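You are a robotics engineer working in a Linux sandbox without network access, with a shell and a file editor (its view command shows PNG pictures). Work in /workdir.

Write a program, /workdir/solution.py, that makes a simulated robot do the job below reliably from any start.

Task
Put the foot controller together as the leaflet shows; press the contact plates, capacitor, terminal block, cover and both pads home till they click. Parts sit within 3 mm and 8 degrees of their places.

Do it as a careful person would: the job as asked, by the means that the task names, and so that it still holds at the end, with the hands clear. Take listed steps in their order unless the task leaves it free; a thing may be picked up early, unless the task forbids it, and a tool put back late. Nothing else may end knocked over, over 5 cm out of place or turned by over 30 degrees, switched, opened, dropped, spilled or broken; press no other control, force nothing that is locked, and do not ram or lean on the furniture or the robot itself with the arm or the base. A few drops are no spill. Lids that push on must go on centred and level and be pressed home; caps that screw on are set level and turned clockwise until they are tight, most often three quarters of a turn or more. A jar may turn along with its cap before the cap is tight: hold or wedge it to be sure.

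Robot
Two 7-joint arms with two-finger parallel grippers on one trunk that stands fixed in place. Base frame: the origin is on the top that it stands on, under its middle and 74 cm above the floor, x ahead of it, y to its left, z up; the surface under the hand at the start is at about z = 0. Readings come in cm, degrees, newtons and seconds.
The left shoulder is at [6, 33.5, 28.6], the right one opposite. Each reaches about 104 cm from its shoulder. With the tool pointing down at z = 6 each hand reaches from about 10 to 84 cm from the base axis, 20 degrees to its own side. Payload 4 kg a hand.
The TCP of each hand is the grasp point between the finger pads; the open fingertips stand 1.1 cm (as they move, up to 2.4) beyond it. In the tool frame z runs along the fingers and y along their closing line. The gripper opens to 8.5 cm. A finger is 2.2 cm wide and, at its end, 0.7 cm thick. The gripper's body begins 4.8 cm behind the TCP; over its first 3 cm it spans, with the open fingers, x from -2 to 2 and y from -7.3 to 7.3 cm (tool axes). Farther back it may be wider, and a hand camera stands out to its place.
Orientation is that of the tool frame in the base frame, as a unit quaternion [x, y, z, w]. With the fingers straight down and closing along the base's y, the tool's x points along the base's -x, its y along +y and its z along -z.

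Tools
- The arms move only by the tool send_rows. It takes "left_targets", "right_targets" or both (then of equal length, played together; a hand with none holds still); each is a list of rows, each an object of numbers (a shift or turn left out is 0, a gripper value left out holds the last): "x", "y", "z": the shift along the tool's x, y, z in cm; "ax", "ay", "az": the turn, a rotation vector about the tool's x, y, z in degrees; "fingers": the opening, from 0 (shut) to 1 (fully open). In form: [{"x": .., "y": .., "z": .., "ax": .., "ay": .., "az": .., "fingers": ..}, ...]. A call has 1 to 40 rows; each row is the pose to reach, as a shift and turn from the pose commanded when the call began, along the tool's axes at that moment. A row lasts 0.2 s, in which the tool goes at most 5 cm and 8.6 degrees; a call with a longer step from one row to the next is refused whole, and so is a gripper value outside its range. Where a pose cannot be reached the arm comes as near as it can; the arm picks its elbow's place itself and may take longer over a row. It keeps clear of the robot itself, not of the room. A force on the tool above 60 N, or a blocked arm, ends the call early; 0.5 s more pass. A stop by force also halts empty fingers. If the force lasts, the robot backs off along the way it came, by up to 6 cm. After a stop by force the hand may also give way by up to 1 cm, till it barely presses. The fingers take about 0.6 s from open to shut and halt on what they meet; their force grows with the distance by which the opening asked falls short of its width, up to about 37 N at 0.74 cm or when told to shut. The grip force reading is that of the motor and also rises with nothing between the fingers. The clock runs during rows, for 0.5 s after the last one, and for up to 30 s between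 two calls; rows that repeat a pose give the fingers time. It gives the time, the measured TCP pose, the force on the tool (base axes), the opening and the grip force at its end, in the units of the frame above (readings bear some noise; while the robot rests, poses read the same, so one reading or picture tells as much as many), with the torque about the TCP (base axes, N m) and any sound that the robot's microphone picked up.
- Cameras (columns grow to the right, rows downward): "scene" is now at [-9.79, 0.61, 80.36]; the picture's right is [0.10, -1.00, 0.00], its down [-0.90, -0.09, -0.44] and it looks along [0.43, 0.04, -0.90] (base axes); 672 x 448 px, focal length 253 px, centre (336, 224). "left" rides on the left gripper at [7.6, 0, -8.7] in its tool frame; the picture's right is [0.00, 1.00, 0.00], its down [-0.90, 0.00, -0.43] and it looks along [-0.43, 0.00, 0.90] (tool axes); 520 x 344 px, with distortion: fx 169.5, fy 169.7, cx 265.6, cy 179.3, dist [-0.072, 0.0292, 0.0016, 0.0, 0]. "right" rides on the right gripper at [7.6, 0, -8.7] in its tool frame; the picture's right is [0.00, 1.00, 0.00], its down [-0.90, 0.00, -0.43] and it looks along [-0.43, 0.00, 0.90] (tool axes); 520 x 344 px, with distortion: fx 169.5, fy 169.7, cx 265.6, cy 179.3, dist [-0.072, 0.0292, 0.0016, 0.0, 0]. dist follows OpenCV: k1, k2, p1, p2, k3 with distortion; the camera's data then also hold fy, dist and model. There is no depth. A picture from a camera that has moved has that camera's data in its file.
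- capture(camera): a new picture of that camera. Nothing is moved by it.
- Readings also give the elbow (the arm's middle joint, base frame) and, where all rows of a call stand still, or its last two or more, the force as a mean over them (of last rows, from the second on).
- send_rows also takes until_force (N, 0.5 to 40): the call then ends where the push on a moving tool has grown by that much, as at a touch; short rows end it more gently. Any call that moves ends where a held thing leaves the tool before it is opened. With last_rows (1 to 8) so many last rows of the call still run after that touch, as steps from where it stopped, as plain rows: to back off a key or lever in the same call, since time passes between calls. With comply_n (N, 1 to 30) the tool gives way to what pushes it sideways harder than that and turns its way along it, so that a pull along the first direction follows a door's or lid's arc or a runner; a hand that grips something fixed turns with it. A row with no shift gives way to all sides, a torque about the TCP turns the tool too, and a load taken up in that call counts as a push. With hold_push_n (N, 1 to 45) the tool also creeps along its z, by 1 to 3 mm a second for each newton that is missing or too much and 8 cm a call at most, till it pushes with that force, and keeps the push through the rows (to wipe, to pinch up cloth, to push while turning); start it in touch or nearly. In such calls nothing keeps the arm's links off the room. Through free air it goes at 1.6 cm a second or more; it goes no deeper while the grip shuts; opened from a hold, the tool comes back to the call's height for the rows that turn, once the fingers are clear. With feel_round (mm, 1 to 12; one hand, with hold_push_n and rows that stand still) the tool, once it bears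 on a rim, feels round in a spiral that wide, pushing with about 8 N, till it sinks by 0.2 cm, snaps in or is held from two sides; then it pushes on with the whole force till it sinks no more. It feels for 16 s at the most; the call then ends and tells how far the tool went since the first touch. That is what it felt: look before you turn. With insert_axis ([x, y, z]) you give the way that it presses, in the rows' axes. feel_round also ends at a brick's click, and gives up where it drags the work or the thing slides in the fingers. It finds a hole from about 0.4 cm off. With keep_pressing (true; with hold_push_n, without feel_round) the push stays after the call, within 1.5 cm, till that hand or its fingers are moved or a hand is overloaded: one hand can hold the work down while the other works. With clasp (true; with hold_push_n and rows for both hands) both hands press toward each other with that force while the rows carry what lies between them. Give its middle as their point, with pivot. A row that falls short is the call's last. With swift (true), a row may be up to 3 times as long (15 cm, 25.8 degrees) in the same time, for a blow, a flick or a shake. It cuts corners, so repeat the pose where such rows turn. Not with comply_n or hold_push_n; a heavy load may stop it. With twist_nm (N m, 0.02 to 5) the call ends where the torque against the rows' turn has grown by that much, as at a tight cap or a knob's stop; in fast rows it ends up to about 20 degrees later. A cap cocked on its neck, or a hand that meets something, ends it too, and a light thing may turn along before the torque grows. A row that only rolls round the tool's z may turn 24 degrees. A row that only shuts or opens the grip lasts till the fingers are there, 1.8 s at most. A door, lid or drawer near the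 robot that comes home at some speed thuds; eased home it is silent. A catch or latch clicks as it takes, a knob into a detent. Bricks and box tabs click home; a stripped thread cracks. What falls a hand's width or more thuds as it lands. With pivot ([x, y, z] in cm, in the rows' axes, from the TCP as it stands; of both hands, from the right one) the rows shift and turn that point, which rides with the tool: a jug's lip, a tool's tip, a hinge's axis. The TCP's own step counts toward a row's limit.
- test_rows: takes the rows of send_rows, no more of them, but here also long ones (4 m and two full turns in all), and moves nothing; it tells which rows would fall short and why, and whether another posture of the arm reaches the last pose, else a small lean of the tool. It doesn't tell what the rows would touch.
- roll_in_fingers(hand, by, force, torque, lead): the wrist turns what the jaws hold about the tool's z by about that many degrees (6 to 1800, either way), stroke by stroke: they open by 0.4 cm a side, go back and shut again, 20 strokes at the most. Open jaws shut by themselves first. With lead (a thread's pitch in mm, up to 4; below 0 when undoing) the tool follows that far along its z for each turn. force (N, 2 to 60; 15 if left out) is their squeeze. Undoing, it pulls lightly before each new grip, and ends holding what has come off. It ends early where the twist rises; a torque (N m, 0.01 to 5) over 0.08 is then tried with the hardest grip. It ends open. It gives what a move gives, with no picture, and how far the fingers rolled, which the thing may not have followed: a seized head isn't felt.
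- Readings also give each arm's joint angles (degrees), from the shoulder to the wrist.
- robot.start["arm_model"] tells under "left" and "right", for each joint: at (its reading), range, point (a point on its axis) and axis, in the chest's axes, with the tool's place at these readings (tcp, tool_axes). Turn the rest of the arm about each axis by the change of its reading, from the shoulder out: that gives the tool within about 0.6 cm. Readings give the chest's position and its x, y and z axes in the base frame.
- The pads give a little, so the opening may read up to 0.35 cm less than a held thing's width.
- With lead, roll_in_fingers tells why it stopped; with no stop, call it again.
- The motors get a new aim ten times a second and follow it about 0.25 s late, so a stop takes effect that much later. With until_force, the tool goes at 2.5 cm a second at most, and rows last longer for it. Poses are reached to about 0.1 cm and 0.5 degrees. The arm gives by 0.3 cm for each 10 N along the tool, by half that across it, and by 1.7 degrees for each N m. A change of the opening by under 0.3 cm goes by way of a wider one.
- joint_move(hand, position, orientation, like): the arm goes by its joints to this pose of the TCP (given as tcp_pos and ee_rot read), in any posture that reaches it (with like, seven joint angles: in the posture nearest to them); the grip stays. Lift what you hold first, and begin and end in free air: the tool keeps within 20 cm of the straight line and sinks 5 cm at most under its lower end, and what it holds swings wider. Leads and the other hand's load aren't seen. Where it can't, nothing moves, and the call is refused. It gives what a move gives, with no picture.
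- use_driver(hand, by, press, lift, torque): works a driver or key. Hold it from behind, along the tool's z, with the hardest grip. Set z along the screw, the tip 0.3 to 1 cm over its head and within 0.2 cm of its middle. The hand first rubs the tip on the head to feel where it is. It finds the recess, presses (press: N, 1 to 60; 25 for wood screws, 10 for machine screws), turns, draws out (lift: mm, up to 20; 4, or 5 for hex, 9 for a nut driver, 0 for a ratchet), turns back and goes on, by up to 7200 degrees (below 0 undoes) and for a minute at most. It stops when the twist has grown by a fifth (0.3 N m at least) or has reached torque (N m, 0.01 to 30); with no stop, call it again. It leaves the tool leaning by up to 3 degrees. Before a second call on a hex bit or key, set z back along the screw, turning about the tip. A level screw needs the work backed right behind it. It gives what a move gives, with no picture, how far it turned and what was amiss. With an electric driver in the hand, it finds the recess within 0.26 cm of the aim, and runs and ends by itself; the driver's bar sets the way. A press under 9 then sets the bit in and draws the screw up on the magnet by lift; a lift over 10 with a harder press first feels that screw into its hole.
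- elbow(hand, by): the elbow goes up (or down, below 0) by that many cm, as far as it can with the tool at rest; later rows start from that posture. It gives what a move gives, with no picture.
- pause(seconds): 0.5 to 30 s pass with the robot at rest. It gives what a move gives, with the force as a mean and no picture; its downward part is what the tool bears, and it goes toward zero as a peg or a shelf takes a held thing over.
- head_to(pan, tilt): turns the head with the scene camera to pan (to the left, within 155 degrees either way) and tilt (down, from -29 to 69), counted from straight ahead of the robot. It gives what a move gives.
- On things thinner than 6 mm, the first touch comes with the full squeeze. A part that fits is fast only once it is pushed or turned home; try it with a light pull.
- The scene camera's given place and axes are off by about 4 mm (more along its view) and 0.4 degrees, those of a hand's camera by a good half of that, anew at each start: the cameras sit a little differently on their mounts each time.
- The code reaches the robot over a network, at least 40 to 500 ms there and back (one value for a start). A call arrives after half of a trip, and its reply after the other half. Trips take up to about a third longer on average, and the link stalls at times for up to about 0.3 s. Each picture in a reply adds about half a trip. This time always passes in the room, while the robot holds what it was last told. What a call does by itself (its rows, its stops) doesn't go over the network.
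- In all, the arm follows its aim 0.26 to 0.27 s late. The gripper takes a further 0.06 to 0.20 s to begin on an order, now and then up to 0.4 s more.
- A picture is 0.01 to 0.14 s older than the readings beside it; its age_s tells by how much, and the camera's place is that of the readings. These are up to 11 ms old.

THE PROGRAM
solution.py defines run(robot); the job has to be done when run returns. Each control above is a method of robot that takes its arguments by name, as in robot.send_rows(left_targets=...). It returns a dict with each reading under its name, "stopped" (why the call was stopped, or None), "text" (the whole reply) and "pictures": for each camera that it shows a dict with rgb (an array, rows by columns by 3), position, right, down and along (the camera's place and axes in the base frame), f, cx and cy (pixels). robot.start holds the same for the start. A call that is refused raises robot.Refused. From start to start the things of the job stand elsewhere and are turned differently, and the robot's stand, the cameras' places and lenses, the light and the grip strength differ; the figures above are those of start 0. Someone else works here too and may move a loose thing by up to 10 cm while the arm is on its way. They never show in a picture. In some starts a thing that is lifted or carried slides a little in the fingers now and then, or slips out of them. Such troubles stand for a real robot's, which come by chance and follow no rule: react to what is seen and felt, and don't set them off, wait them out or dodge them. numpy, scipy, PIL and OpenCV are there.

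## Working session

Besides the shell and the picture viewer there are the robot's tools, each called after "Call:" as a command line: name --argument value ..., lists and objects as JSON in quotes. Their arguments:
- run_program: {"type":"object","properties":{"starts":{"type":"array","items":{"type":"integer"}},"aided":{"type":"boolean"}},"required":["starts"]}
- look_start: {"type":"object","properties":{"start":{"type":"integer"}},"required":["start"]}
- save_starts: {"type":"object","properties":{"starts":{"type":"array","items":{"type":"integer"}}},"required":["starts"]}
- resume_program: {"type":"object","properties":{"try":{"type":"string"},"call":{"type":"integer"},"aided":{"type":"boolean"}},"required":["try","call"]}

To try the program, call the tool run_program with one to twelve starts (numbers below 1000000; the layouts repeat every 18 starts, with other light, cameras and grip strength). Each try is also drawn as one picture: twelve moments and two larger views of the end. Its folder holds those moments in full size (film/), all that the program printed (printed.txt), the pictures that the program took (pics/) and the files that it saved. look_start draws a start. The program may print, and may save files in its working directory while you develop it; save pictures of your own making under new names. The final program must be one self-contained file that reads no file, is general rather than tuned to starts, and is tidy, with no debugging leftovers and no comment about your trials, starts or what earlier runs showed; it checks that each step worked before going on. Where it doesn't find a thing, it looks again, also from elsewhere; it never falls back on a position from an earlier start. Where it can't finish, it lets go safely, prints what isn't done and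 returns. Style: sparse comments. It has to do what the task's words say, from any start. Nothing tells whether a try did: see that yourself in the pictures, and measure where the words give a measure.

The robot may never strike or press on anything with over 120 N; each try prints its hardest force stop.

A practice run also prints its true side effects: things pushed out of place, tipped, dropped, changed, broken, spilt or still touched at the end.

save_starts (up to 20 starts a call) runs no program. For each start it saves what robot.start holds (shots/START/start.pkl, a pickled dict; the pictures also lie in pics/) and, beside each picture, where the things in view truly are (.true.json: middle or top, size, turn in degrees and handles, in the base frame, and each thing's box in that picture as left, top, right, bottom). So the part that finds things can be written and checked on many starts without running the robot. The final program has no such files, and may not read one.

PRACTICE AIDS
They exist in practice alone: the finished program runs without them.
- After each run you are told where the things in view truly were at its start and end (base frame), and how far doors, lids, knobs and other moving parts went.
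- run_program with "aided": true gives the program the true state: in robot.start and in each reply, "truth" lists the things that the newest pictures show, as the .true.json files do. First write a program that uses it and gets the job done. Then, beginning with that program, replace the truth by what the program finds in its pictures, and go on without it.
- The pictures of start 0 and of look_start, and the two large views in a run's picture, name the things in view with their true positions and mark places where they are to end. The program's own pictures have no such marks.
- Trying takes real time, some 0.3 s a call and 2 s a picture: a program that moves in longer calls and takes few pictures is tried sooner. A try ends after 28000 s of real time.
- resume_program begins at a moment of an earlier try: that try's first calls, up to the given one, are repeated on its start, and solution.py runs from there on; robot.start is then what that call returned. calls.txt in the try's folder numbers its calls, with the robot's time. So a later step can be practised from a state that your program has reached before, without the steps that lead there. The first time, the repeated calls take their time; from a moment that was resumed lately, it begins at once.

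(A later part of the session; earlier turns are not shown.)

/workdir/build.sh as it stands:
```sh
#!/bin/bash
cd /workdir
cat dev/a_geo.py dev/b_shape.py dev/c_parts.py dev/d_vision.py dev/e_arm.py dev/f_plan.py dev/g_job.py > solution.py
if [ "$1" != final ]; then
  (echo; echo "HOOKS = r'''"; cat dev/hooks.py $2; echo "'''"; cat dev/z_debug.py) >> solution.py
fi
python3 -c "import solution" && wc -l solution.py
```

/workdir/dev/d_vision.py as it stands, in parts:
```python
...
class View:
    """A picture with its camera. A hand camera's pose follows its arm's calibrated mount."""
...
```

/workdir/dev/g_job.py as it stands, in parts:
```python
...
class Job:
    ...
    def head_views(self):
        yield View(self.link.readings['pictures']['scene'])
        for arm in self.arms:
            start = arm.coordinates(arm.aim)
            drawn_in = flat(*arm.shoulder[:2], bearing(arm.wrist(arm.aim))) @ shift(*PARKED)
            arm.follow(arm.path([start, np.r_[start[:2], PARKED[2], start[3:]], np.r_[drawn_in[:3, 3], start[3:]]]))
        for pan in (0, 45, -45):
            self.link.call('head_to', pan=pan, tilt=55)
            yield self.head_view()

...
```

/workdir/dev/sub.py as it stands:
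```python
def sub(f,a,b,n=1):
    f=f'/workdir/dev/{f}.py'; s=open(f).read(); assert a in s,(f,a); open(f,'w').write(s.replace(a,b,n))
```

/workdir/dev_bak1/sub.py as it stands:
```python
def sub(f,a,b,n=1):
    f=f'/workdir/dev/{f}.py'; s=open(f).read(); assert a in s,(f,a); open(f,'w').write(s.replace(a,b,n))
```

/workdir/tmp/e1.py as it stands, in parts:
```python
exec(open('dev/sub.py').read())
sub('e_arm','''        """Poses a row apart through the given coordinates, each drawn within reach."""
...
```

```bash
cd /workdir && cat dev/d_vision.py
```

```text
# ---------------------------------------------------------------- pictures

MAT_TINT = np.array([-0.145, -0.115], np.float32)
# Ranges of hue, chroma and lightness, after each picture is balanced on the bench mat.
COLOURS = {
    'mat': ((-162, -120), (0.125, 0.26), (-1.0, 0.7)),
    'black': ((-180, 180), (0, 0.16), (-9, -0.45)),
    'white': ((-180, 180), (0, 0.075), (-0.6, 9)),
    'paper': ((-180, 180), (0, 0.115), (-0.4, 9)),
    'coil': ((-180, 180), (0, 0.14), (-1.2, 9)),
    'cream': ((-105, -35), (0.045, 0.26), (-0.9, 9)),
    'wood': ((-66, -30), (0.17, 0.8), (-1.2, 9)),
    'yellow': ((-100, -66), (0.3, 9), (-9, 9)),
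    'brass': ((-112, -66), (0.14, 9), (-9, 9)),
    'red': ((-30, 30), (0.35, 9), (-9, 9)),
    'green': ((-175, -135), (0.26, 9), (-9, 9)),
    'blue': ((105, 165), (0.17, 9), (-9, 9)),
}


def sample(image, pixels, method=cv2.INTER_LINEAR):
    grid = pixels.astype(np.float32).reshape(len(pixels), -1, 2)
    return cv2.remap(image, grid, None, method).reshape(pixels.shape[:-1] + image.shape[2:])


def lookup(mask, pixels):
    return sample(mask.astype(np.uint8), pixels, cv2.INTER_NEAREST) > 0


def grown(mask, pixels):
    return cv2.dilate(mask.astype(np.uint8), cv2.getStructuringElement(cv2.MORPH_ELLIPSE, (2 * pixels + 1,) * 2)) > 0


def filled_hull(pixels, size):
    mask = np.zeros(size, np.uint8)
    if len(pixels):
        cv2.fillConvexPoly(mask, cv2.convexHull((pixels * 8).round().astype(np.int32)), 1, cv2.LINE_8, 3)
    return mask > 0


class View:
    """A picture with its camera. A hand camera's pose follows its arm's calibrated mount."""

    def __init__(self, picture, arm=None):
        self.arm, self.rgb = arm, np.asarray(picture['rgb'], np.float32)
        self.size = self.rgb.shape[:2]
        self.focal = np.array([picture['f'], picture.get('fy', picture['f'])])
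        self.centre = np.array([picture['cx'], picture['cy']]) - 0.5
        self.distortion = np.array(picture.get('dist', np.zeros(5)), float)
        self.blind = np.ones(self.size, bool)
        self.blind[3:-3, 3:-3] = False
        if arm:
            self.holder = arm.pose
            self.blind[int(self.centre[1] + 0.34 * self.focal[1]):] = True
            self.blind |= grown(self.silhouette(finger_solids(arm.opening), self.holder), 2)
        else:
            self.holder = shift(*picture['position'])
            self.holder[:3, :3] = np.transpose([picture[axis] for axis in ('right', 'down', 'along')])
        self.read_colours()

    @property
    def pose(self):
        return self.holder @ self.arm.mount if self.arm else self.holder

    def read_colours(self):
        level = np.log(cv2.GaussianBlur(self.rgb, (0, 0), 0.8) + 8)
        tint, light = level[..., ::2] - level[..., 1:2], level[..., 1]
        mat = (np.abs(tint.mean(2) + 0.21) < 0.12) & (tint.max(2) < -0.04) & ~self.blind
        mat = mat if mat.sum() > 500 else ~self.blind
        tint = tint - np.median(tint[mat], 0) + MAT_TINT
        tone = np.degrees(np.arctan2(tint[..., 1], tint[..., 0])), norm(tint), light - np.median(light[mat])
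        self.masks = {name: np.all([(low <= value) & (value <= high) for value, (low, high) in zip(tone, ranges)], 0)
                      for name, ranges in COLOURS.items()}
        self.masks['glare'] = (self.rgb.max(2) > 245) & (self.rgb.min(2) > 170)
        self.rgb *= 140 / np.median(self.rgb[mat][:, 1] + 1)
        self.mat = self.coloured('mat') & ~self.masks['glare']
        soft = np.log(cv2.GaussianBlur(self.rgb, (0, 0), 0.7) + 40)
        dx, dy = (cv2.Sobel(soft, cv2.CV_32F, *order, scale=1 / 8) for order in ((1, 0), (0, 1)))
        xx, yy, xy = (dx * dx).sum(2), (dy * dy).sum(2), (dx * dy).sum(2)
        self.grain = np.dstack([xx - yy, 2 * xy]) / (xx + yy + 0.04 ** 2)[..., None]
        self.masks['coil'] &= cv2.GaussianBlur(norm(self.grain), (0, 0), 2) > 0.6

    def coloured(self, *names):
        return np.any([self.masks[name] for name in names], 0) & ~self.blind

    def lens(self, points):
        """Pixels of points given in the camera's frame."""
        x, y = np.moveaxis(points[..., :2] / np.maximum(points[..., 2:], 0.1), -1, 0).clip(-4, 4)
        k1, k2, p1, p2, k3 = self.distortion
        r = np.minimum(x * x + y * y, 4)
        radial = 1 + r * (k1 + r * (k2 + r * k3))
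        return np.stack([x * radial + 2 * p1 * x * y + p2 * (r + 2 * x * x),
                         y * radial + 2 * p2 * x * y + p1 * (r + 2 * y * y)], -1) * self.focal + self.centre

    def project(self, points):
        return self.lens(apply(inv(self.pose), points))

    def point_at(self, pixel, height):
        ideal = cv2.undistortPoints(((pixel - self.centre) / self.focal).reshape(1, 1, 2), np.eye(3), self.distortion)
        eye, ray = self.pose[:3, 3], self.pose[:3, :3] @ np.r_[ideal.ravel(), 1]
        return eye + ray * (height - eye[2]) / min(ray[2], -0.05)

    def sees(self, pixels):
        return lookup(~self.blind, pixels)

    def silhouette(self, solids, pose, origin=(0, 0), size=None):
        wires = [apply(inv(self.pose) @ pose, solid.wire) for solid in solids]
        return np.any([filled_hull(self.lens(wire[norm(wire) < 4 * wire[:, 2]]) - origin, size or self.size)
                       for wire in wires], 0)

    def edges(self, shape, pose, others=()):
        """The shape's visible edge points, with their pixels and their normals in the picture."""
        eye = self.pose[:3, 3]
        points, tangents, outline = shape.edges_from(apply(inv(pose), eye))
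        seen = np.ones(len(points), bool)
        for other, place in others:
            seen &= ~other.hides(apply(inv(place), eye), apply(inv(place) @ pose, points))
        pixels, ahead = self.project(apply(pose, [points[seen], (points + 0.05 * tangents)[seen]]))
        along = (ahead - pixels) / (norm(ahead - pixels)[:, None] + 1e-9)
        return points[seen], pixels, along[:, ::-1] * [-1, 1], outline[seen]

    def edge_offsets(self, image, pixels, normals, reach):
        """How far along each normal the image has its edge, and whether it has one."""
        steps = np.arange(-reach - 1, reach + 1.01, 0.5)
        lines = pixels[:, None] + normals[:, None] * steps[:, None]
        profile = sum(sample(image, lines + normals[:, None, ::-1] * [k, -k], cv2.INTER_CUBIC) for k in (-1, 0, 1)) / 3
        slope = norm(profile[:, 2:] - profile[:, :-2])
        before, here, after = slope[:, :-2], slope[:, 1:-1], slope[:, 2:]
        merit = here * (here >= before) * (here > after) * np.exp(-0.5 * (steps[2:-2] / (0.6 * reach)) ** 2)
        best = np.arange(len(pixels)), merit.argmax(1)
        between = 0.25 * (before - after)[best] / np.minimum((before - 2 * here + after)[best], -1e-6)
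        offsets = steps[2:-2][best[1]] + between.clip(-0.5, 0.5)
        return offsets, (merit[best] > 6) & self.sees(pixels) & self.sees(pixels + normals * offsets[:, None])

    def evidence(self, kind, others=()):
        """Per pixel: what speaks for the thing being there, for it ending there, and the direction of edges."""
        own = self.coloured(*kind.colours).astype(np.float32)
        layers = np.dstack([own - self.mat, self.mat * np.float32(0.5) - own, self.grain])
        layers[self.blind] = 0
        for shape, pose in others:
            layers[self.silhouette(shape.solids, pose), :2] = 0
        return layers

    def response(self, kind, pose, evidence, reach, others=()):
        """The scores of the thing's image as it is slid over the picture by up to reach pixels."""
        _, pixels, normals, outline = self.edges(kind.shape, pose, others)
        if len(pixels) < 8:
            return np.zeros((2 * reach + 1,) * 2, np.float32)
        origin = np.floor(pixels.min(0)).astype(int) - 7
        width, height = np.ceil(pixels.max(0)).astype(int) + 8 - origin
        inside = self.silhouette(kind.shape.solids, pose, origin, (height, width))
        ring = grown(inside, 6) & ~grown(inside, 2)
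        if others:
            inside &= grown(filled_hull(pixels - origin, inside.shape), 1)
        stencil = np.zeros((height, width, 4), np.float32)
        stencil[..., 0], stencil[..., 1] = 0.5 * inside / max(inside.sum(), 1), 0.25 * ring / max(ring.sum(), 1)
        (nx, ny), weights = normals.T, np.where(outline, 1, 0.5)
        columns, rows = (pixels - origin).round().astype(int).T
        for layer, direction in ((2, nx * nx - ny * ny), (3, 2 * nx * ny)):
            np.add.at(stencil[..., layer], (rows, columns), 0.5 * direction * weights / weights.sum())
        window = cv2.warpAffine(evidence, np.c_[np.eye(2), reach - origin], (width + 2 * reach, height + 2 * reach),
                                flags=cv2.INTER_NEAREST)
        return cv2.matchTemplate(window, stencil, cv2.TM_CCORR)

    def match(self, kind, pose, evidence, reach=0):
        _, score, _, spot = cv2.minMaxLoc(self.response(kind, pose, evidence, reach))
        if reach:
            middle = kind.middle(pose)
            pose = shift(*self.point_at(self.project(middle) + spot - reach, middle[2]) - middle) @ pose
        return score, pose

    def blobs(self, kind, evidence, centre, radius, count):
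        """Places within radius of centre where a patch has about the thing's colour and size."""
        shape = kind.shape
        cell = max(0.25, shape.radius / 12)
        ticks = np.arange(-radius - 2 * shape.radius, radius + 2 * shape.radius, cell)
        grid = np.dstack(np.meshgrid(ticks + centre[0], ticks + centre[1], min(shape.middle[2], 8)))
        plan = sample(evidence[..., 0].clip(0), self.project(grid))
        span = int(1.3 * shape.radius / cell) + 4
        distance = norm(np.dstack(np.mgrid[-span:span + 1, -span:span + 1])) * cell
        core = distance < np.sqrt(np.prod(np.ptp(shape.corners[:, :2], axis=0)) / np.pi)
        ring = (distance > 1.3 * shape.radius) & (distance <= span * cell)
        response = cv2.filter2D(plan, -1, core / core.sum() - ring / ring.sum())
        response[norm(grid[..., :2] - centre[:2]) > radius] = 0
        places = []
        while len(places) < count and response.max() > 0.15:
            places.append(grid[np.unravel_index(response.argmax(), response.shape)])
            response[norm(grid - places[-1]) < 1.2 * shape.radius] = 0
        return places


def align(shape, views, placed, spread, reaches, others=(), rough=False):
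    """Fits the parameters of placed(parameters, view), a pose, so that the shape's edges meet the pictures'.
    A rough fit heeds only the outline against the mat."""
    spread = np.array(spread, float)
    values, probes = np.zeros(len(spread)), np.diag(spread * 0.01)
    for reach in reaches:
        slopes, errors = [np.zeros((0, len(spread)))], [np.zeros(0)]
        for view in views:
            points, pixels, normals, _ = view.edges(shape, placed(values, view), others)
            if len(points):
                image = cv2.blur(np.dstack([view.mat * np.float32(50)] * 3), (3, 3)) if rough else view.rgb
                offsets, found = view.edge_offsets(image, pixels, normals, reach)
                if rough:
                    found &= lookup(grown(~view.silhouette(shape.solids, placed(values, view)), 2), pixels)
                moved = view.project(np.array([apply(placed(values + probe, view), points) for probe in probes]))
                slopes.append(100 * np.sum((moved - pixels) * normals, 2).T[found])
                errors.append(offsets[found])
        slopes, errors, step = np.vstack(slopes), np.concatenate(errors), np.zeros(len(spread))
        for scale in np.geomspace(reach / 2, 0.4, 6):
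            weighted = slopes.T / (1 + ((errors - slopes @ step) / scale) ** 2)
            step = np.linalg.solve(weighted @ slopes + np.eye(len(spread)), weighted @ errors - values / spread)
        values = values + step * spread
    return values


ON_BENCH = (0.5, 0.5, 1e-6, 1e-6, 1e-6, 10)
ANYHOW = (0.5, 0.5, 0.5, 8, 8, 8)
SLIDING = (1e-6, 1e-6, 0.4, 1e-6, 1e-6, 1e-6)


def refine(kind, pose, views, spread=ON_BENCH, axes=np.eye(4), reaches=(4, 3, 2, 1.5, 1.5), others=()):
    """The pose fitted to the pictures; spread tells how freely it shifts along and turns about the axes."""
    pivot = axes.copy()
    pivot[:3, 3] = kind.middle(pose)
    local = inv(pivot) @ pose

    def placed(values, _=None):
        return pivot @ shift(*values[:3]) @ turn(*values[3:]) @ local

    return placed(align(kind.shape, views, placed, spread, reaches, others))


def support(kind, pose, view, others=()):
    """How well the picture's edges and colours bear out as much of the thing as is in sight, up to 1."""
    _, pixels, normals, outline = view.edges(kind.shape, pose, others)
    inside = view.silhouette(kind.shape.solids, pose) & ~view.blind
    if len(pixels) < 8 or not inside.any():
        return 0.0
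    (nx, ny), weights = normals.T, np.where(outline, 1, 0.5) * view.sees(pixels)
    agreement = np.sum(sample(view.grain, pixels) * np.c_[nx * nx - ny * ny, 2 * nx * ny], 1)
    return float(agreement @ weights / max(weights.sum(), 8) + view.coloured(*kind.colours)[inside].mean()) / 2


def seek(view, kind, centre, radius, rests=None, others=(), count=4):
    """Scores and poses of what looks like the thing within radius of centre, the best first."""
    evidence, found = view.evidence(kind, others), []

    def best_turn(pose, angles, reach):
        pivot = shift(*kind.middle(pose))
        return max((view.match(kind, pivot @ turn(z=angle) @ inv(pivot) @ pose, evidence, reach) for angle in angles),
                   key=first)[1]

    for place in view.blobs(kind, evidence, centre, radius, count):
        reach = int(0.6 * kind.shape.radius * view.focal[0] / norm(place - view.pose[:3, 3])) + 4
        for rest in rests or kind.stands:
            middle = kind.middle(rest)
            sweep = (kind.period or 1) if rest[2, 2] > 0.9 else 360
            pose = shift(*view.point_at(view.project(place), middle[2]) - middle) @ rest
            pose = best_turn(pose, range(0, sweep, 10), reach)
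            pose = best_turn(pose, [end + fine for end in range(0, sweep, 180) for fine in range(-6, 7, 2)], reach)
            found.append(view.match(kind, refine(kind, pose, [view]), evidence))
    return sorted(found, key=first, reverse=True)


def attitudes(kind):
    """Turns that cover the ways the thing may have come to lie."""
    for lean in range(0, 91 if kind.flips else 181, 15) if kind.tumbles else range(0, 41, 10):
        for heading in np.linspace(0, 360, int(18 * np.sin(np.radians(lean))) + 1, endpoint=False):
            for spin in range(0, kind.period or 1, 20):
                yield turn(z=heading) @ turn(x=lean) @ turn(z=spin - heading)


def rated(views, kind, pose, evidence, solid):
    """The pose refined and let down if it floats, and its score, which is less if it is sunk in something."""
    body, falls = np.vstack([kind.shape.points, (kind.shape.points + kind.shape.middle) / 2]), np.arange(0, 7, 0.1)

    def sunk(points):
        return np.minimum(gaps(points, 0, solid), points[..., 2]) < -0.15

    pose = refine(kind, pose, views, ANYHOW, others=solid)
    struck = sunk(apply(pose, body) - falls[:, None, None] * UP)
    fall = falls[(struck & ~struck[0]).any(1).argmax()] - 0.2
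    if fall > 0.35:
        pose = refine(kind, shift(z=-fall) @ pose, views, others=solid)
    seen = np.mean([view.response(kind, pose, layers, 0, solid) for view, layers in zip(views, evidence)])
    return seen - sunk(apply(pose, body)).mean(), pose


def seek_anyhow(views, kind, place, evidence, solid):
    """The best score and pose of the thing near a place, lying any way up, in pictures from several sides."""
    grid = place + np.moveaxis(np.mgrid[-2.4:2.5:0.2, -2.4:2.5:0.2, -1.8:1.9:0.2], 0, -1)
    slides = [view.project(grid) - view.project(place) + 40 for view in views]
    buried = np.minimum(gaps(grid, 0, solid), grid[..., 2]) < min(kind.shape.size.min() / 2, 0.7) - 0.3

    def best_place(attitude):
        centred = attitude @ shift(*-kind.shape.middle)
        scores = sum(sample(cv2.dilate(view.response(kind, shift(*place) @ centred, layers, 40), None), pixels)
                     for view, layers, pixels in zip(views, evidence, slides)) - buried
        return scores.max(), attitude, shift(*grid[np.unravel_index(scores.argmax(), scores.shape)]) @ centred

    found = []
    for best in sorted(map(best_place, attitudes(kind)), key=first)[-4:]:
        for angle in (8, 8, 4, 4, 2):
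            best = max([best, *[best_place(turn(*angle * axis) @ best[1]) for axis in (*np.eye(3), *-np.eye(3))]], key=first)
        found.append(rated(views, kind, best[2], evidence, solid))
    return max(found, key=first)


def likely_places(views, kind, centre, evidence, count=2):
    """Points near centre at which all the pictures show the thing's colour."""
    grid = np.moveaxis(np.mgrid[-10:10:0.4, -10:10:0.4, 0.6:6.5:0.4], 0, -1) + [*centre[:2], 0]
    votes = np.min([sample(cv2.GaussianBlur(layers[..., 0].clip(0), (0, 0), 4 * kind.shape.radius), view.project(grid))
                    for view, layers in zip(views, evidence)], 0)
    for _ in range(count):
        if votes.max() > 0.1:
            place = grid[np.unravel_index(votes.argmax(), votes.shape)]
            votes[norm(grid - place) < kind.shape.radius + 2] = 0
            yield place


def likeliest_twin(kind, pose, before):
    """Of the poses that look alike, one that is level where it can be and has toppled least since before."""
    if kind is ROD:
        return kind.rolled(pose, bearing([pose[2, 2], -pose[2, 1]]))
    away = turn(z=bearing(kind.middle(pose) - kind.middle(before)))[:3, 0]
    if kind.flips and pose[:3, 2] @ (before[:3, 2] + 0.3 * away) < 0:
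        pose = kind.rolled(pose)
    return pose if kind.period else pose @ turn(z=bearing([pose[2, 1], -pose[2, 0]]))


def settled(kind, pose, views, solid):
    """The pose, made exact if the thing rests on the bench."""
    for rest in kind.stands + kind.rests:
        up, middle = pose[:3, :3] @ rest[2, :3], kind.middle(pose)
        if up[2] > 0.97 and abs(middle[2] - kind.middle(rest)[2]) < 0.25:
            level = shift(*middle[:2], kind.middle(rest)[2]) @ turn(*swing(up, UP)) @ shift(*-middle) @ pose
            return refine(kind, level, views, others=solid)
    return pose


def make_out(views, kind, guess, alike, solid):
    """The best score and pose of a thing that may lie any way up, on anything, near the guess."""
    evidence, centre = [view.evidence(kind, alike) for view in views], kind.middle(guess)
    score, pose = rated(views, kind, guess, evidence, solid)
    for place in [*likely_places(views, kind, centre, evidence), np.r_[centre[:2], 3]]:
        if score < 0.85:
            score, pose = max((score, pose), seek_anyhow(views, kind, place, evidence, solid), key=first)
    return score, settled(kind, likeliest_twin(kind, pose, guess), views, solid)


def find_leaflet(views, base):
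    """The leaflet's pose, from the long straight edge beside the base where the mat gives way to paper."""
    x, y = np.meshgrid(np.arange(-25, 25.1, 0.25), np.arange(-2, 2.1, 0.25))
    stencil = np.where((np.abs(x) < 21) & (y > 0), 1.0, -1.0) * (y != 0) / x.size
    grid = np.dstack(np.meshgrid(np.arange(-45, 45, 0.25), np.arange(8, 45, 0.25), 0))
    found = []
    for side, skew in itertools.product((0, 180), range(-15, 16)):
        frame = base @ turn(z=side + skew)
        seen = sum(sample(np.dstack([view.coloured(*LEAFLET.colours), view.mat, ~view.blind]).astype(np.float32),
                          view.project(apply(frame, grid))) for view in views)
        plan = (seen[..., 0] - seen[..., 1]) / np.maximum(seen[..., 2], 1)
        _, score, _, (column, row) = cv2.minMaxLoc(cv2.matchTemplate(plan, stencil.astype(np.float32), cv2.TM_CCORR))
        found.append((score, frame @ shift(*grid[row, column] + [25, 2 + 9.7, 0])))
    score, pose = max(found, key=first)
    return pose if score > 0.35 else None


def orient_base(view, rough):
    """The base's pose in a hand camera's picture, its ends told apart by the yellow and blue sockets."""
    for score, pose in seek(view, BASE, rough[:3, 3], 6, count=1):
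        for end in BASE.twins(pose):
            marks = [lookup(grown(view.coloured(colour), 3), view.project(apply(end, [[POST, y, 0.7]])))
                     for colour, y in (('yellow', SOCKET), ('blue', -SOCKET))]
            if score > 0.5 and np.any(marks):
                return refine(BASE, end, [view])
    raise Trouble('the base is not where it seemed to be')
```

```bash
cd /workdir && python3 - <<'EOF'
exec(open('dev/sub.py').read())
sub('g_job',"yield View(self.link.readings['pictures']['scene'])","yield View(self.link.robot.start['pictures']['scene'])")
EOF
./build.sh dbg
```

```text
1595 solution.py
```

Call:
run_program --starts '[24,27,34,21,25,26,28,29]' --aided true

```text
start 24: the program ran to its end; ended at 660 s after 350 calls; force stops 0; side effects: none; picture: runs/021_start24/film.png
truly, at the start (base frame, cm): porcelain block middle [4.8, 18.9, 1.3], turned -93.0 degrees; carbon rod middle [31.4, 35.5, 1.4], turned -90.0 degrees; carbon rod middle [36.4, 35.5, 1.4], turned -90.0 degrees; porcelain plate middle [47.5, 34.4, 0.4], turned -111.0 degrees; return spring middle [41.1, 9.4, 1.1], turned -121.0 degrees; plunger middle [14.2, 5.5, 1.7], turned 98.0 degrees; contact plate middle [42.5, 28.5, 1.1], turned 1.0 degrees; contact plate middle [39.7, 20.7, 1.1], turned 53.0 degrees; capacitor middle [14.1, 20.6, 1.0], turned 99.0 degrees; terminal block middle [23.1, -4.6, 0.9], turned -11.0 degrees; controller cover middle [19.2, -11.9, 2.0], turned -178.0 degrees; toe pad middle [34.8, -2.5, 0.6], turned 152.0 degrees; heel pad middle [33.6, -9.2, 0.6], turned 175.0 degrees; controller leaflet middle [59.9, 6.0, 13.3], turned -96.0 degrees; folded blue t-shirt middle [23.6, 53.5, 3.1], turned -89.0 degrees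; folded blue t-shirt middle [23.9, 53.9, 1.0], turned -91.0 degrees
truly, at the end (base frame, cm): porcelain block middle [26.4, 15.2, 2.0], turned -90.0 degrees; porcelain plate middle [26.4, 15.2, 2.9], turned -90.0 degrees; plunger middle [26.5, 7.2, 3.2], turned 19.0 degrees; contact plate middle [26.4, 11.8, 2.4], turned -90.0 degrees; contact plate middle [26.4, 18.6, 2.4], turned 90.0 degrees; capacitor middle [29.3, 7.2, 1.7], turned 89.0 degrees; terminal block middle [23.5, 7.2, 1.6], turned 90.0 degrees; controller cover middle [26.4, 12.0, 3.1], turned -90.0 degrees; toe pad middle [26.5, 7.2, 4.7], turned -135.0 degrees; heel pad middle [26.4, 13.5, 4.9], turned -90.0 degrees; top end bell middle [24.9, -70.0, 2.5], turned -90.0 degrees; folded blue t-shirt middle [23.6, 53.5, 3.1], turned -89.0 degrees; red sock middle [27.1, 76.2, 0.7], its own corners (two of the hem, then the upper outer ends) [[13.8, 88.8, 1.5], [22.6, 69.3, 0.3], [44.6, 67.9, 0.8], [44.6, 75.4, 1.3]], the middle of its top edge [25.3, 78.4, 0.5], 100% lying open; red sock middle [27.1, 76.3, 0.2], its own corners (two of the hem, then the upper outer ends) [[13.6, 89.1, 0.5], [22.5, 69.3, 0.1], [44.7, 67.9, 0.2], [44.6, 75.6, 0.2]], the middle of its top edge [25.3, 78.6, 0.1], 100% lying open; folded blue t-shirt middle [23.9, 53.9, 1.0], turned -91.0 degrees; thrust collar middle [37.4, -50.0, 0.4], turned -90.0 degrees
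done 13 cpu 65 | The porcelain plate: the fingers missed it. | The foot controller is assembled.

start 27: the program ran to its end; ended at 565 s after 358 calls; force stops 0; side effects: none; picture: runs/021_start27/film.png
truly, at the start (base frame, cm): porcelain block middle [15.4, 13.0, 1.3], turned -87.0 degrees; carbon rod middle [31.4, 35.5, 1.4], turned -90.0 degrees; carbon rod middle [36.4, 35.5, 1.4], turned -90.0 degrees; porcelain plate middle [36.3, 22.9, 0.4], turned 134.0 degrees; return spring middle [19.7, 37.5, 1.1], turned 104.0 degrees; plunger middle [35.8, 4.3, 1.7], turned -26.0 degrees; contact plate middle [16.3, 20.4, 1.1], turned -100.0 degrees; contact plate middle [23.9, 27.2, 1.1], turned 24.0 degrees; capacitor middle [45.3, -12.4, 1.0], turned 72.0 degrees; terminal block middle [18.1, 3.9, 0.9], turned -104.0 degrees; controller cover middle [18.4, -11.3, 2.0], turned 45.0 degrees; toe pad middle [39.0, 11.6, 0.6], turned -104.0 degrees; heel pad middle [40.0, -19.2, 0.6], turned -106.0 degrees; controller leaflet middle [59.6, 2.7, 13.3], turned -92.0 degrees; controller base middle [26.4, 12.0, 1.3], turned -90.0 degrees; armature middle [39.9, -28.1, 6.7], turned -90.0 degrees
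truly, at the end (base frame, cm): porcelain block middle [26.4, 15.2, 2.0], turned -90.0 degrees; porcelain plate middle [26.5, 15.1, 2.9], turned 90.0 degrees; plunger middle [26.3, 7.1, 3.2], turned -4.0 degrees; contact plate middle [26.5, 18.6, 2.4], turned 89.0 degrees; controller cover middle [26.4, 12.0, 3.1], turned -90.0 degrees; toe pad middle [26.3, 7.1, 4.7], turned -83.0 degrees; heel pad middle [26.4, 13.5, 4.9], turned -90.0 degrees; top end bell middle [24.9, -70.0, 2.5], turned -90.0 degrees; folded blue t-shirt middle [23.6, 53.5, 3.1], turned -89.0 degrees; red sock middle [27.1, 76.2, 0.7], its own corners (two of the hem, then the upper outer ends) [[13.7, 88.8, 1.5], [22.5, 69.3, 0.3], [44.6, 67.9, 0.8], [44.5, 75.4, 1.3]], the middle of its top edge [25.3, 78.5, 0.5], 100% lying open; red sock middle [27.1, 76.3, 0.2], its own corners (two of the hem, then the upper outer ends) [[13.6, 89.1, 0.5], [22.5, 69.3, 0.1], [44.7, 67.9, 0.2], [44.6, 75.6, 0.2]], the middle of its top edge [25.2, 78.6, 0.1], 100% lying open; folded blue t-shirt middle [23.9, 53.9, 1.0], turned -91.0 degrees; thrust collar middle [37.4, -50.0, 0.4], turned -90.0 degrees; bronze bush middle [31.9, -43.5, 0.9], turned -90.0 degrees; stud sleeve middle [39.9, -41.1, 4.5], turned -90.0 degrees; new gear middle [24.4, -94.5, 0.8], turned -90.0 degrees
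done 13 cpu 53 | The foot controller is assembled.

start 34: the program ran to its end; ended at 634 s after 315 calls; force stops 0; side effects: none; picture: runs/021_start34/film.png
truly, at the start (base frame, cm): porcelain block middle [35.1, 25.8, 1.3], turned -22.0 degrees; carbon rod middle [31.4, 35.5, 1.4], turned -90.0 degrees; carbon rod middle [36.4, 35.5, 1.4], turned -90.0 degrees; porcelain plate middle [47.4, 40.3, 0.4], turned -163.0 degrees; return spring middle [39.7, -9.8, 1.1], turned -3.0 degrees; plunger middle [42.1, 16.3, 1.7], turned -46.0 degrees; contact plate middle [7.9, 20.3, 1.1], turned -71.0 degrees; contact plate middle [36.0, 14.6, 1.1], turned 88.0 degrees; capacitor middle [19.9, 31.3, 1.0], turned -134.0 degrees; terminal block middle [41.0, -5.6, 0.9], turned -38.0 degrees; controller cover middle [23.2, -7.4, 2.0], turned -26.0 degrees; toe pad middle [37.1, -17.1, 0.6], turned 79.0 degrees; heel pad middle [48.3, -21.9, 0.6], turned -79.0 degrees; controller leaflet middle [60.4, 12.1, 13.3], turned -88.0 degrees; folded blue t-shirt middle [23.6, 53.5, 3.1], turned -89.0 degrees; controller base middle [26.4, 12.0, 1.3], turned -90.0 degrees
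truly, at the end (base frame, cm): porcelain block middle [26.4, 15.2, 2.0], turned 90.0 degrees; porcelain plate middle [26.5, 15.2, 2.9], turned -90.0 degrees; plunger middle [26.5, 7.2, 3.2], turned -63.0 degrees; contact plate middle [26.4, 18.6, 2.4], turned 90.0 degrees; contact plate middle [26.4, 11.8, 2.4], turned 91.0 degrees; controller cover middle [26.4, 12.0, 3.1], turned -90.0 degrees; toe pad middle [26.5, 7.2, 4.7], turned 65.0 degrees; heel pad middle [26.4, 13.5, 4.9], turned -90.0 degrees; top end bell middle [24.9, -70.0, 2.5], turned -90.0 degrees; folded blue t-shirt middle [23.6, 53.5, 3.1], turned -89.0 degrees; red sock middle [27.1, 76.2, 0.7], its own corners (two of the hem, then the upper outer ends) [[13.7, 88.8, 1.5], [22.5, 69.3, 0.3], [44.6, 67.9, 0.8], [44.5, 75.4, 1.3]], the middle of its top edge [25.3, 78.5, 0.5], 100% lying open; red sock middle [27.1, 76.3, 0.2], its own corners (two of the hem, then the upper outer ends) [[13.6, 89.1, 0.5], [22.5, 69.3, 0.1], [44.7, 67.9, 0.2], [44.6, 75.6, 0.2]], the middle of its top edge [25.2, 78.6, 0.1], 100% lying open; folded blue t-shirt middle [23.9, 53.9, 1.0], turned -91.0 degrees; thrust collar middle [37.4, -50.0, 0.4], turned -90.0 degrees; bronze bush middle [31.9, -43.5, 0.9], turned -90.0 degrees; stud sleeve middle [39.9, -41.1, 4.5], turned -90.0 degrees
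done 13 cpu 53 | The foot controller is assembled.

start 21: the program ran to its end; ended at 542 s after 308 calls; force stops 0; side effects: none; picture: runs/021_start21/film.png
truly, at the start (base frame, cm): porcelain block middle [52.4, 60.4, 1.3], turned 37.0 degrees; carbon rod middle [75.6, 52.4, 1.4], turned -135.0 degrees; carbon rod middle [79.1, 48.9, 1.4], turned -135.0 degrees; porcelain plate middle [79.8, 37.3, 0.4], turned -71.0 degrees; return spring middle [33.9, 42.9, 1.1], turned -112.0 degrees; plunger middle [71.5, 39.7, 1.7], turned 143.0 degrees; contact plate middle [66.1, 51.7, 1.1], turned -53.0 degrees; contact plate middle [71.8, 45.3, 1.1], turned 34.0 degrees; capacitor middle [60.8, 53.2, 1.0], turned -59.0 degrees; terminal block middle [75.4, 31.7, 0.9], turned -91.0 degrees; controller cover middle [36.8, 27.5, 2.0], turned -44.0 degrees; toe pad middle [41.3, 45.3, 0.6], turned 100.0 degrees; heel pad middle [53.4, 23.5, 0.6], turned -3.0 degrees; armature middle [36.6, 1.4, 6.7], turned -135.0 degrees; stud sleeve middle [31.5, -3.7, 4.5], turned -135.0 degrees; stud sleeve middle [27.4, -7.8, 4.5], turned -135.0 degrees
truly, at the end (base frame, cm): plunger middle [52.1, 36.0, 3.2], turned -136.0 degrees; controller cover middle [55.4, 39.3, 3.1], turned -135.0 degrees; toe pad middle [52.1, 36.0, 4.7], turned 105.0 degrees; heel pad middle [56.5, 40.4, 4.9], turned 45.0 degrees; stud sleeve middle [31.5, -3.7, 4.5], turned -135.0 degrees; stud sleeve middle [27.4, -7.8, 4.5], turned -135.0 degrees; armature middle [36.6, 1.4, 6.7], turned -135.0 degrees; motor leaflet middle [31.7, -31.0, 13.3], turned -135.0 degrees; bronze bush middle [24.0, 0.1, 0.9], turned -135.0 degrees; bronze bush middle [20.1, -3.8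, 0.9], turned -135.0 degrees; oil ring middle [28.4, 4.5, 0.4], turned -135.0 degrees; studded end bell middle [16.9, 6.4, 6.0], turned -135.0 degrees; field ring middle [25.7, 14.6, 2.6], turned -135.0 degrees; thrust collar middle [19.4, -12.3, 0.4], turned -135.0 degrees; oil ring middle [33.2, 9.3, 0.4], turned -135.0 degrees
done 13 cpu 49 | The foot controller is assembled.

start 25: the program ran to its end; ended at 450 s after 293 calls; force stops 0; side effects: none; picture: runs/021_start25/film.png
truly, at the start (base frame, cm): porcelain block middle [50.1, 66.8, 1.3], turned -101.0 degrees; carbon rod middle [75.6, 52.4, 1.4], turned -135.0 degrees; carbon rod middle [79.1, 48.9, 1.4], turned -135.0 degrees; porcelain plate middle [42.2, 44.0, 0.4], turned -78.0 degrees; return spring middle [41.1, 16.0, 1.1], turned 80.0 degrees; plunger middle [49.9, 19.6, 1.7], turned 27.0 degrees; contact plate middle [52.8, 56.5, 1.1], turned 180.0 degrees; contact plate middle [58.8, 29.7, 1.1], turned 78.0 degrees; capacitor middle [47.8, 12.0, 1.0], turned -175.0 degrees; terminal block middle [49.2, 1.6, 0.9], turned 12.0 degrees; controller cover middle [40.4, 31.4, 2.0], turned -42.0 degrees; toe pad middle [44.0, 8.2, 0.6], turned 53.0 degrees; heel pad middle [70.5, 34.4, 0.6], turned 79.0 degrees; armature middle [36.6, 1.4, 6.7], turned -135.0 degrees; stud sleeve middle [31.5, -3.7, 4.5], turned -135.0 degrees; stud sleeve middle [27.4, -7.8, 4.5], turned -135.0 degrees
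truly, at the end (base frame, cm): controller cover middle [55.4, 39.3, 3.1], turned -135.0 degrees; toe pad middle [52.1, 35.9, 4.7], turned -30.0 degrees; heel pad middle [56.5, 40.4, 4.9], turned -135.0 degrees; stud sleeve middle [31.5, -3.7, 4.5], turned -135.0 degrees; stud sleeve middle [27.4, -7.8, 4.5], turned -135.0 degrees; armature middle [36.6, 1.4, 6.7], turned -135.0 degrees; motor leaflet middle [31.7, -31.0, 13.3], turned -135.0 degrees; bronze bush middle [24.0, 0.1, 0.9], turned -135.0 degrees; bronze bush middle [20.1, -3.8, 0.9], turned -135.0 degrees; oil ring middle [28.4, 4.5, 0.4], turned -135.0 degrees; studded end bell middle [16.9, 6.4, 6.0], turned -135.0 degrees; field ring middle [25.7, 14.6, 2.6], turned -135.0 degrees; thrust collar middle [19.4, -12.3, 0.4], turned -135.0 degrees; oil ring middle [33.2, 9.3, 0.4], turned -135.0 degrees
done 13 cpu 45 | The foot controller is assembled.

start 26: the program ran to its end; ended at 766 s after 491 calls; force stops 0; side effects: none; picture: runs/021_start26/film.png
truly, at the start (base frame, cm): porcelain block middle [24.9, 31.4, 1.3], turned 35.0 degrees; carbon rod middle [31.4, 40.5, 1.4], turned -90.0 degrees; carbon rod middle [36.4, 40.5, 1.4], turned -90.0 degrees; porcelain plate middle [44.0, 44.7, 0.4], turned -90.0 degrees; return spring middle [11.3, 24.4, 1.1], turned 26.0 degrees; plunger middle [33.8, -13.0, 1.7], turned -108.0 degrees; contact plate middle [17.0, 10.6, 1.1], turned 97.0 degrees; contact plate middle [34.6, 32.6, 1.1], turned 20.0 degrees; capacitor middle [25.4, 39.1, 1.0], turned -101.0 degrees; terminal block middle [41.1, 0.6, 0.9], turned -143.0 degrees; controller cover middle [18.8, -4.5, 2.0], turned 103.0 degrees; toe pad middle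 [42.4, 6.4, 0.6], turned 34.0 degrees; heel pad middle [49.5, -13.5, 0.6], turned 124.0 degrees; armature middle [39.9, -23.1, 6.7], turned -90.0 degrees; controller leaflet middle [60.7, 15.3, 13.3], turned -88.0 degrees; controller base middle [26.4, 17.0, 1.3], turned -90.0 degrees
truly, at the end (base frame, cm): porcelain block middle [26.5, 20.1, 2.0], turned 90.0 degrees; porcelain plate middle [26.5, 20.1, 2.9], turned 90.0 degrees; return spring middle [26.4, 12.2, 1.8], turned 54.0 degrees; contact plate middle [26.5, 23.5, 2.4], turned 89.0 degrees; contact plate middle [26.5, 16.7, 2.4], turned 90.0 degrees; capacitor middle [29.4, 12.2, 1.7], turned -90.0 degrees; terminal block middle [23.6, 12.2, 1.6], turned 90.0 degrees; controller cover middle [26.4, 17.0, 3.1], turned -90.0 degrees; toe pad middle [26.4, 12.2, 4.7], turned 69.0 degrees; heel pad middle [26.4, 18.5, 4.9], turned -90.0 degrees; top end bell middle [24.9, -65.0, 2.5], turned -90.0 degrees; folded blue t-shirt middle [23.6, 58.5, 3.1], turned -89.0 degrees; folded blue t-shirt middle [23.9, 58.9, 1.0], turned -91.0 degrees; red sock middle [27.1, 81.2, 0.7], its own corners (two of the hem, then the upper outer ends) [[13.8, 93.8, 1.5], [22.6, 74.3, 0.3], [44.6, 72.9, 0.8], [44.6, 80.4, 1.3]], the middle of its top edge [25.3, 83.4, 0.5], 100% lying open; red sock middle [27.1, 81.3, 0.2], its own corners (two of the hem, then the upper outer ends) [[13.6, 94.1, 0.5], [22.5, 74.3, 0.1], [44.7, 72.9, 0.2], [44.6, 80.6, 0.2]], the middle of its top edge [25.3, 83.6, 0.1], 100% lying open; new gear middle [24.4, -89.5, 0.8], turned -90.0 degrees
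done 13 cpu 90 | The foot controller is assembled.

start 28: the program ran to its end; ended at 555 s after 316 calls; force stops 0; side effects: none; picture: runs/021_start28/film.png
truly, at the start (base frame, cm): porcelain block middle [10.6, 20.9, 1.3], turned 138.0 degrees; carbon rod middle [31.4, 35.5, 1.4], turned -90.0 degrees; carbon rod middle [36.4, 35.5, 1.4], turned -90.0 degrees; porcelain plate middle [10.3, 9.7, 0.4], turned -62.0 degrees; return spring middle [13.5, 29.2, 1.1], turned 83.0 degrees; plunger middle [38.4, 7.4, 1.7], turned -156.0 degrees; contact plate middle [44.6, 34.8, 1.1], turned -3.0 degrees; contact plate middle [24.5, 27.4, 1.1], turned 34.0 degrees; capacitor middle [41.6, 23.0, 1.0], turned -118.0 degrees; terminal block middle [17.1, 12.0, 0.9], turned 164.0 degrees; controller cover middle [21.9, -8.3, 2.0], turned 166.0 degrees; toe pad middle [35.3, -5.5, 0.6], turned 56.0 degrees; heel pad middle [41.4, -14.4, 0.6], turned 32.0 degrees; controller base middle [26.4, 12.0, 1.3], turned -90.0 degrees; controller leaflet middle [59.0, 14.5, 13.3], turned -93.0 degrees; folded blue t-shirt middle [23.6, 53.5, 3.1], turned -89.0 degrees
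truly, at the end (base frame, cm): porcelain block middle [26.4, 15.2, 2.0], turned -90.0 degrees; porcelain plate middle [26.4, 15.2, 2.9], turned -90.0 degrees; plunger middle [26.5, 7.2, 3.2], turned -113.0 degrees; contact plate middle [26.4, 11.8, 2.4], turned -91.0 degrees; capacitor middle [29.3, 7.2, 1.7], turned 90.0 degrees; controller cover middle [26.4, 12.0, 3.1], turned -90.0 degrees; toe pad middle [26.5, 7.2, 4.7], turned 34.0 degrees; heel pad middle [26.4, 13.5, 4.9], turned 90.0 degrees; top end bell middle [24.9, -70.0, 2.5], turned -90.0 degrees; folded blue t-shirt middle [23.6, 53.5, 3.1], turned -89.0 degrees; red sock middle [27.1, 76.2, 0.7], its own corners (two of the hem, then the upper outer ends) [[13.8, 88.8, 1.5], [22.6, 69.3, 0.3], [44.6, 67.9, 0.8], [44.6, 75.4, 1.3]], the middle of its top edge [25.3, 78.4, 0.5], 100% lying open; red sock middle [27.1, 76.3, 0.2], its own corners (two of the hem, then the upper outer ends) [[13.6, 89.1, 0.5], [22.5, 69.3, 0.1], [44.7, 67.9, 0.2], [44.6, 75.6, 0.2]], the middle of its top edge [25.3, 78.6, 0.1], 100% lying open; folded blue t-shirt middle [23.9, 53.9, 1.0], turned -91.0 degrees; bronze bush middle [31.9, -43.5, 0.9], turned -90.0 degrees; stud sleeve middle [39.9, -41.1, 4.5], turned -90.0 degrees; new gear middle [24.4, -94.5, 0.8], turned -90.0 degrees
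done 13 cpu 54 | The foot controller is assembled.

start 29: the program ran to its end; ended at 626 s after 362 calls; force stops 0; side effects: none; picture: runs/021_start29/film.png
truly, at the start (base frame, cm): porcelain block middle [53.2, 61.9, 1.3], turned 135.0 degrees; carbon rod middle [75.3, 51.9, 1.4], turned -136.0 degrees; carbon rod middle [79.1, 48.9, 1.4], turned -135.0 degrees; porcelain plate middle [45.9, 47.5, 0.4], turned 72.0 degrees; return spring middle [65.8, 49.7, 1.1], turned 105.0 degrees; plunger middle [62.5, 26.2, 1.7], turned -152.0 degrees; contact plate middle [61.0, 68.1, 1.1], turned 138.0 degrees; contact plate middle [68.4, 37.0, 1.1], turned 82.0 degrees; capacitor middle [59.6, 51.3, 1.0], turned -142.0 degrees; terminal block middle [91.3, 40.0, 0.9], turned -10.0 degrees; controller cover middle [39.6, 29.0, 2.0], turned -26.0 degrees; toe pad middle [29.3, 22.6, 0.6], turned 77.0 degrees; heel pad middle [50.5, 17.0, 0.6], turned 5.0 degrees; armature middle [36.6, 1.4, 6.7], turned -135.0 degrees; stud sleeve middle [31.5, -3.7, 4.5], turned -135.0 degrees; stud sleeve middle [27.4, -7.8, 4.5], turned -135.0 degrees
truly, at the end (base frame, cm): controller cover middle [55.4, 39.3, 3.1], turned -135.0 degrees; toe pad middle [52.0, 35.8, 4.7], turned -9.0 degrees; heel pad middle [56.5, 40.4, 4.9], turned 45.0 degrees; stud sleeve middle [31.5, -3.7, 4.5], turned -135.0 degrees; stud sleeve middle [27.4, -7.8, 4.5], turned -135.0 degrees; motor leaflet middle [31.7, -31.0, 13.3], turned -135.0 degrees; armature middle [36.6, 1.4, 6.7], turned -135.0 degrees; bronze bush middle [24.0, 0.1, 0.9], turned -135.0 degrees; bronze bush middle [20.1, -3.8, 0.9], turned -135.0 degrees; oil ring middle [28.4, 4.5, 0.4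], turned -135.0 degrees; studded end bell middle [16.9, 6.4, 6.0], turned -135.0 degrees; field ring middle [25.7, 14.6, 2.6], turned -135.0 degrees; oil ring middle [33.2, 9.3, 0.4], turned -135.0 degrees
done 13 cpu 82 | The contact plate: a catch does not hold. | The foot controller is assembled.
```

```bash
cd /workdir && cp solution.py dev/solution_021_dbg.py && for s in 24 26 29; do echo == $s; grep -n -E "TROUBLE|PRINT|EXTRA|STOP|pop|thud|study|survey|untangle|FELL|press|check_slide|let_go|take_stock|TEST" runs/021_start$s/log.txt | cut -c1-230; done
```

```text
== 24
3:[48 70s] take_stock []
41:[185 334s] pick TROUBLE the fingers missed it
42:[185 334s] PRINT The porcelain plate: the fingers missed it.
43:[188 339s] let_go b[-22.46  21.09   0.4 ] le
44:[200 359s] study porcelain plate 0.98 v38 b[-17.94  17.25   0.4 ] lean 0 ERR [ 0.07  0.03 -0.  ] yaw 0.5 ttilt 0
58:[235 430s] press terminal block
101:[348 649s] PRINT The foot controller is assembled.
== 26
3:[48 63s] take_stock []
25:[135 212s] check_slide v28 b[-3.22 -1.23  4.15] lean 0 ERR [-0.03  0.03 -0.05] yaw -0.0 ttilt 9
46:[225 356s] close_look TROUBLE no hand can look there
47:[273 412s] take_stock []
48:[285 452s] study porcelain plate 0.89 v59 b[-27.73  17.62   0.4 ] lean 0 ERR [ 0.02  0.03 -0.  ] yaw 0.2 ttilt 0
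72:[346 553s] press capacitor
73:[346 553s] close_look TROUBLE no hand can look there
109:[489 755s] PRINT The foot controller is assembled.
== 29
3:[48 72s] take_stock []
36:[147 253s] press contact plate
38:[150 260s] press contact plate
39:[150 260s] secure TROUBLE a catch does not hold
40:[150 260s] PRINT The contact plate: a catch does not hold.
41:[153 265s] let_go b[ 0.2  -0.    2.39] lean 
42:[165 284s] study contact plate 0.73 v31 b[0.15 0.11 2.27] lean 0 ERR [ 0.    0.02 -0.13] yaw 0.5 ttilt 0
61:[223 405s] study terminal block 0.89 v41 b[-2.83 11.36  0.88] lean 0 ERR [-0.03 -0.02 -0.02] yaw -0.2 ttilt 0
109:[361 620s] PRINT The foot controller is assembled.
```

```bash
cd /workdir && sed -n 37,52p runs/021_start24/log.txt | cut -c1-200; echo; sed -n 40,52p runs/021_start26/log.txt | cut -c1-200;  sed -n 64,80p runs/021_start26/log.txt | cut -c1-200; echo; sed -n 22,64p runs/021_start29/log.txt | cut -c1-200
```

```text
[173 315s] probe True [-0.05  0.    1.01]
[179 326s] close_look porcelain plate 1.10 v34 b[-22.43  21.09   0.4 ] lean 0 ERR [ 0.01  0.02 -0.  ] yaw 0.2 ttilt 0
[180 326s] choose left cost 1.3 w 4.4 o 5.6 fit True lean 0>0 up 1
[184 333s] probe False [-0.   -0.16 -0.  ]
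[185 334s] pick TROUBLE the fingers missed it
[185 334s] PRINT The porcelain plate: the fingers missed it.
[188 339s] let_go b[-22.46  21.09   0.4 ] le
[200 359s] study porcelain plate 0.98 v38 b[-17.94  17.25   0.4 ] lean 0 ERR [ 0.07  0.03 -0.  ] yaw 0.5 ttilt 0
[201 359s] choose left cost 1.3 w 4.4 o 5.6 fit True lean 0>0 up 1
[205 380s] probe False [ 0.1   0.15 -0.11]
[206 382s] pick 
[207 386s] carry  open 4.43 F 28.8
[208 388s] probe True [-0.    0.02  0.98]
[222 406s] close_look terminal block 0.89 v42 b[16.48 -3.39  0.88] lean 0 ERR [-0.1   0.12 -0.02] yaw 3.3 ttilt 0
[223 406s] choose left cost 0.6 w 2.6 o 3.8 fit True lean 0>0 up 1
[227 412s] probe False [-0.14 -0.03 -0.03]

[177 284s]   HEARD snap ['probe']
[177 284s] probe True [ 0.09 -0.05  1.02]
[186 305s] close_look porcelain plate 0.00 v35 none
[216 342s] close_look porcelain plate 0.00 v42 none
[221 349s] close_look porcelain plate 0.52 v43 b[-31.94 -19.86   0.4 ] lean 0 ERR [-37.45   4.25   0.  ] yaw 89.9 ttilt 0
[225 356s] close_look porcelain plate 0.00 v44 none
[225 356s] close_look TROUBLE no hand can look there
[273 412s] take_stock []
[285 452s] study porcelain plate 0.89 v59 b[-27.73  17.62   0.4 ] lean 0 ERR [ 0.02  0.03 -0.  ] yaw 0.2 ttilt 0
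[286 452s] choose left cost 2.1 w 4.4 o 5.6 fit True lean 8>8 up 1
[290 459s] probe False [ 0.03 -0.07  0.01]
[291 460s] pick 
[293 468s] carry  open 4.44 F 39.6
[331 526s] choose right cost 3.1 w 1.4 o 2.6 fit True lean 8>8 up 1
[335 533s] probe False [-0.03 -0.01 -0.21]
[336 534s] pick 
[338 539s] carry  open 1.38 F 39.8
[339 541s] probe True [-0.02 -0.02  1.32]
[341 544s] probe True [-0.01  0.02  1.11]
[345 552s]   HEARD snap ['probe']
[345 552s] probe True [-0.09 -0.03  2.03]
[346 553s] press capacitor
[346 553s] close_look TROUBLE no hand can look there
[376 588s] close_look spring 0.80 v73 b[ -7.37 -15.11   1.08] lean 0 ERR [-0.01 -0.02 -0.03] yaw 0.0 ttilt 0
[377 588s] choose right cost 2.8 w 1.6 o 2.8 fit True lean 8>8 up 1
[381 596s] probe False [-0.06  0.03  0.01]
[382 598s] pick 
[383 601s] carry  open 1.57 F 39.6
[384 604s] probe True [-0.    0.11  0.99]
[398 619s] close_look plunger 0.64 v77 b[29.95  7.2   1.66] lean 0 ERR [-0.21  0.06 -0.04] yaw 0.0 ttilt 0

[120 196s] close_look contact plate 0.98 v25 b[-24.23 -16.52   1.09] lean 0 ERR [-0.13  0.01 -0.01] yaw 0.2 ttilt 0
[121 196s] choose left cost 0.6 w 3.8 o 5.0 fit True lean 0>0 up 1
[125 207s] probe False [ 0.08  0.1  -0.13]
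[126 208s] pick 
[127 213s] carry  open 3.78 F 23.0
[128 216s]   HEARD snap ['probe']
[128 216s] probe True [-0.04 -0.01  1.01]
[134 223s] close_look contact plate 1.00 v27 b[-7.45 10.81  1.09] lean 0 ERR [-0.06 -0.07 -0.01] yaw 2.7 ttilt 0
[135 223s] choose left cost 0.3 w 3.8 o 5.0 fit True lean 0>0 up 1
[139 234s] probe False [ 0.   -0.06 -0.08]
[140 235s] pick 
[141 241s] carry  open 3.81 F 23.4
[142 244s] probe True [-0.05  0.06  1.03]
[146 252s] probe True [-0.01  0.05  2.01]
[147 253s] press contact plate
[149 259s] probe True [0.01 0.04 2.02]
[150 260s] press contact plate
[150 260s] secure TROUBLE a catch does not hold
[150 260s] PRINT The contact plate: a catch does not hold.
[153 265s] let_go b[ 0.2  -0.    2.39] lean 
[165 284s] study contact plate 0.73 v31 b[0.15 0.11 2.27] lean 0 ERR [ 0.    0.02 -0.13] yaw 0.5 ttilt 0
[166 284s] choose left cost 1.4 w 3.8 o 5.0 fit True lean 0>0 up 1
[170 322s] probe False [-0.01 -0.06  0.04]
[171 324s]   HEARD snap ['pick']
[171 324s] pick 
[172 325s] carry  open 3.77 F 22.1
[173 328s] probe True [-0.04  0.05  0.89]
[179 335s] close_look porcelain plate 1.08 v33 b[  0.9  -12.59   0.4 ] lean 0 ERR [-0.01  0.06 -0.  ] yaw 0.2 ttilt 0
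[180 335s] choose left cost 0.0 w 4.4 o 5.6 fit True lean 0>0 up 1
[184 341s] probe False [-0.02 -0.01  0.04]
[185 343s] pick 
[186 346s] carry  open 4.41 F 22.6
[187 349s] probe True [-0.11 -0.07  0.98]
[201 364s] close_look terminal block 0.87 v37 b[-25.89  24.9    0.88] lean 0 ERR [ 0.05  0.01 -0.02] yaw -0.4 ttilt 0
[202 364s] choose left cost 14.7 w 1.4 o 2.6 fit False lean 32>32 up 1
[206 375s] probe False [-0.1  0.  -0.1]
[207 376s] pick 
[208 380s] carry  open 1.42 F 22.5
[209 382s] probe True [0.01 0.05 1.01]
[223 405s] study terminal block 0.89 v41 b[-2.83 11.36  0.88] lean 0 ERR [-0.03 -0.02 -0.02] yaw -0.2 ttilt 0
[224 405s] choose left cost 0.1 w 2.6 o 3.8 fit True lean 0>0 up 1
[228 416s] probe False [-0.03 -0.02 -0.02]
[229 417s] pick 
```

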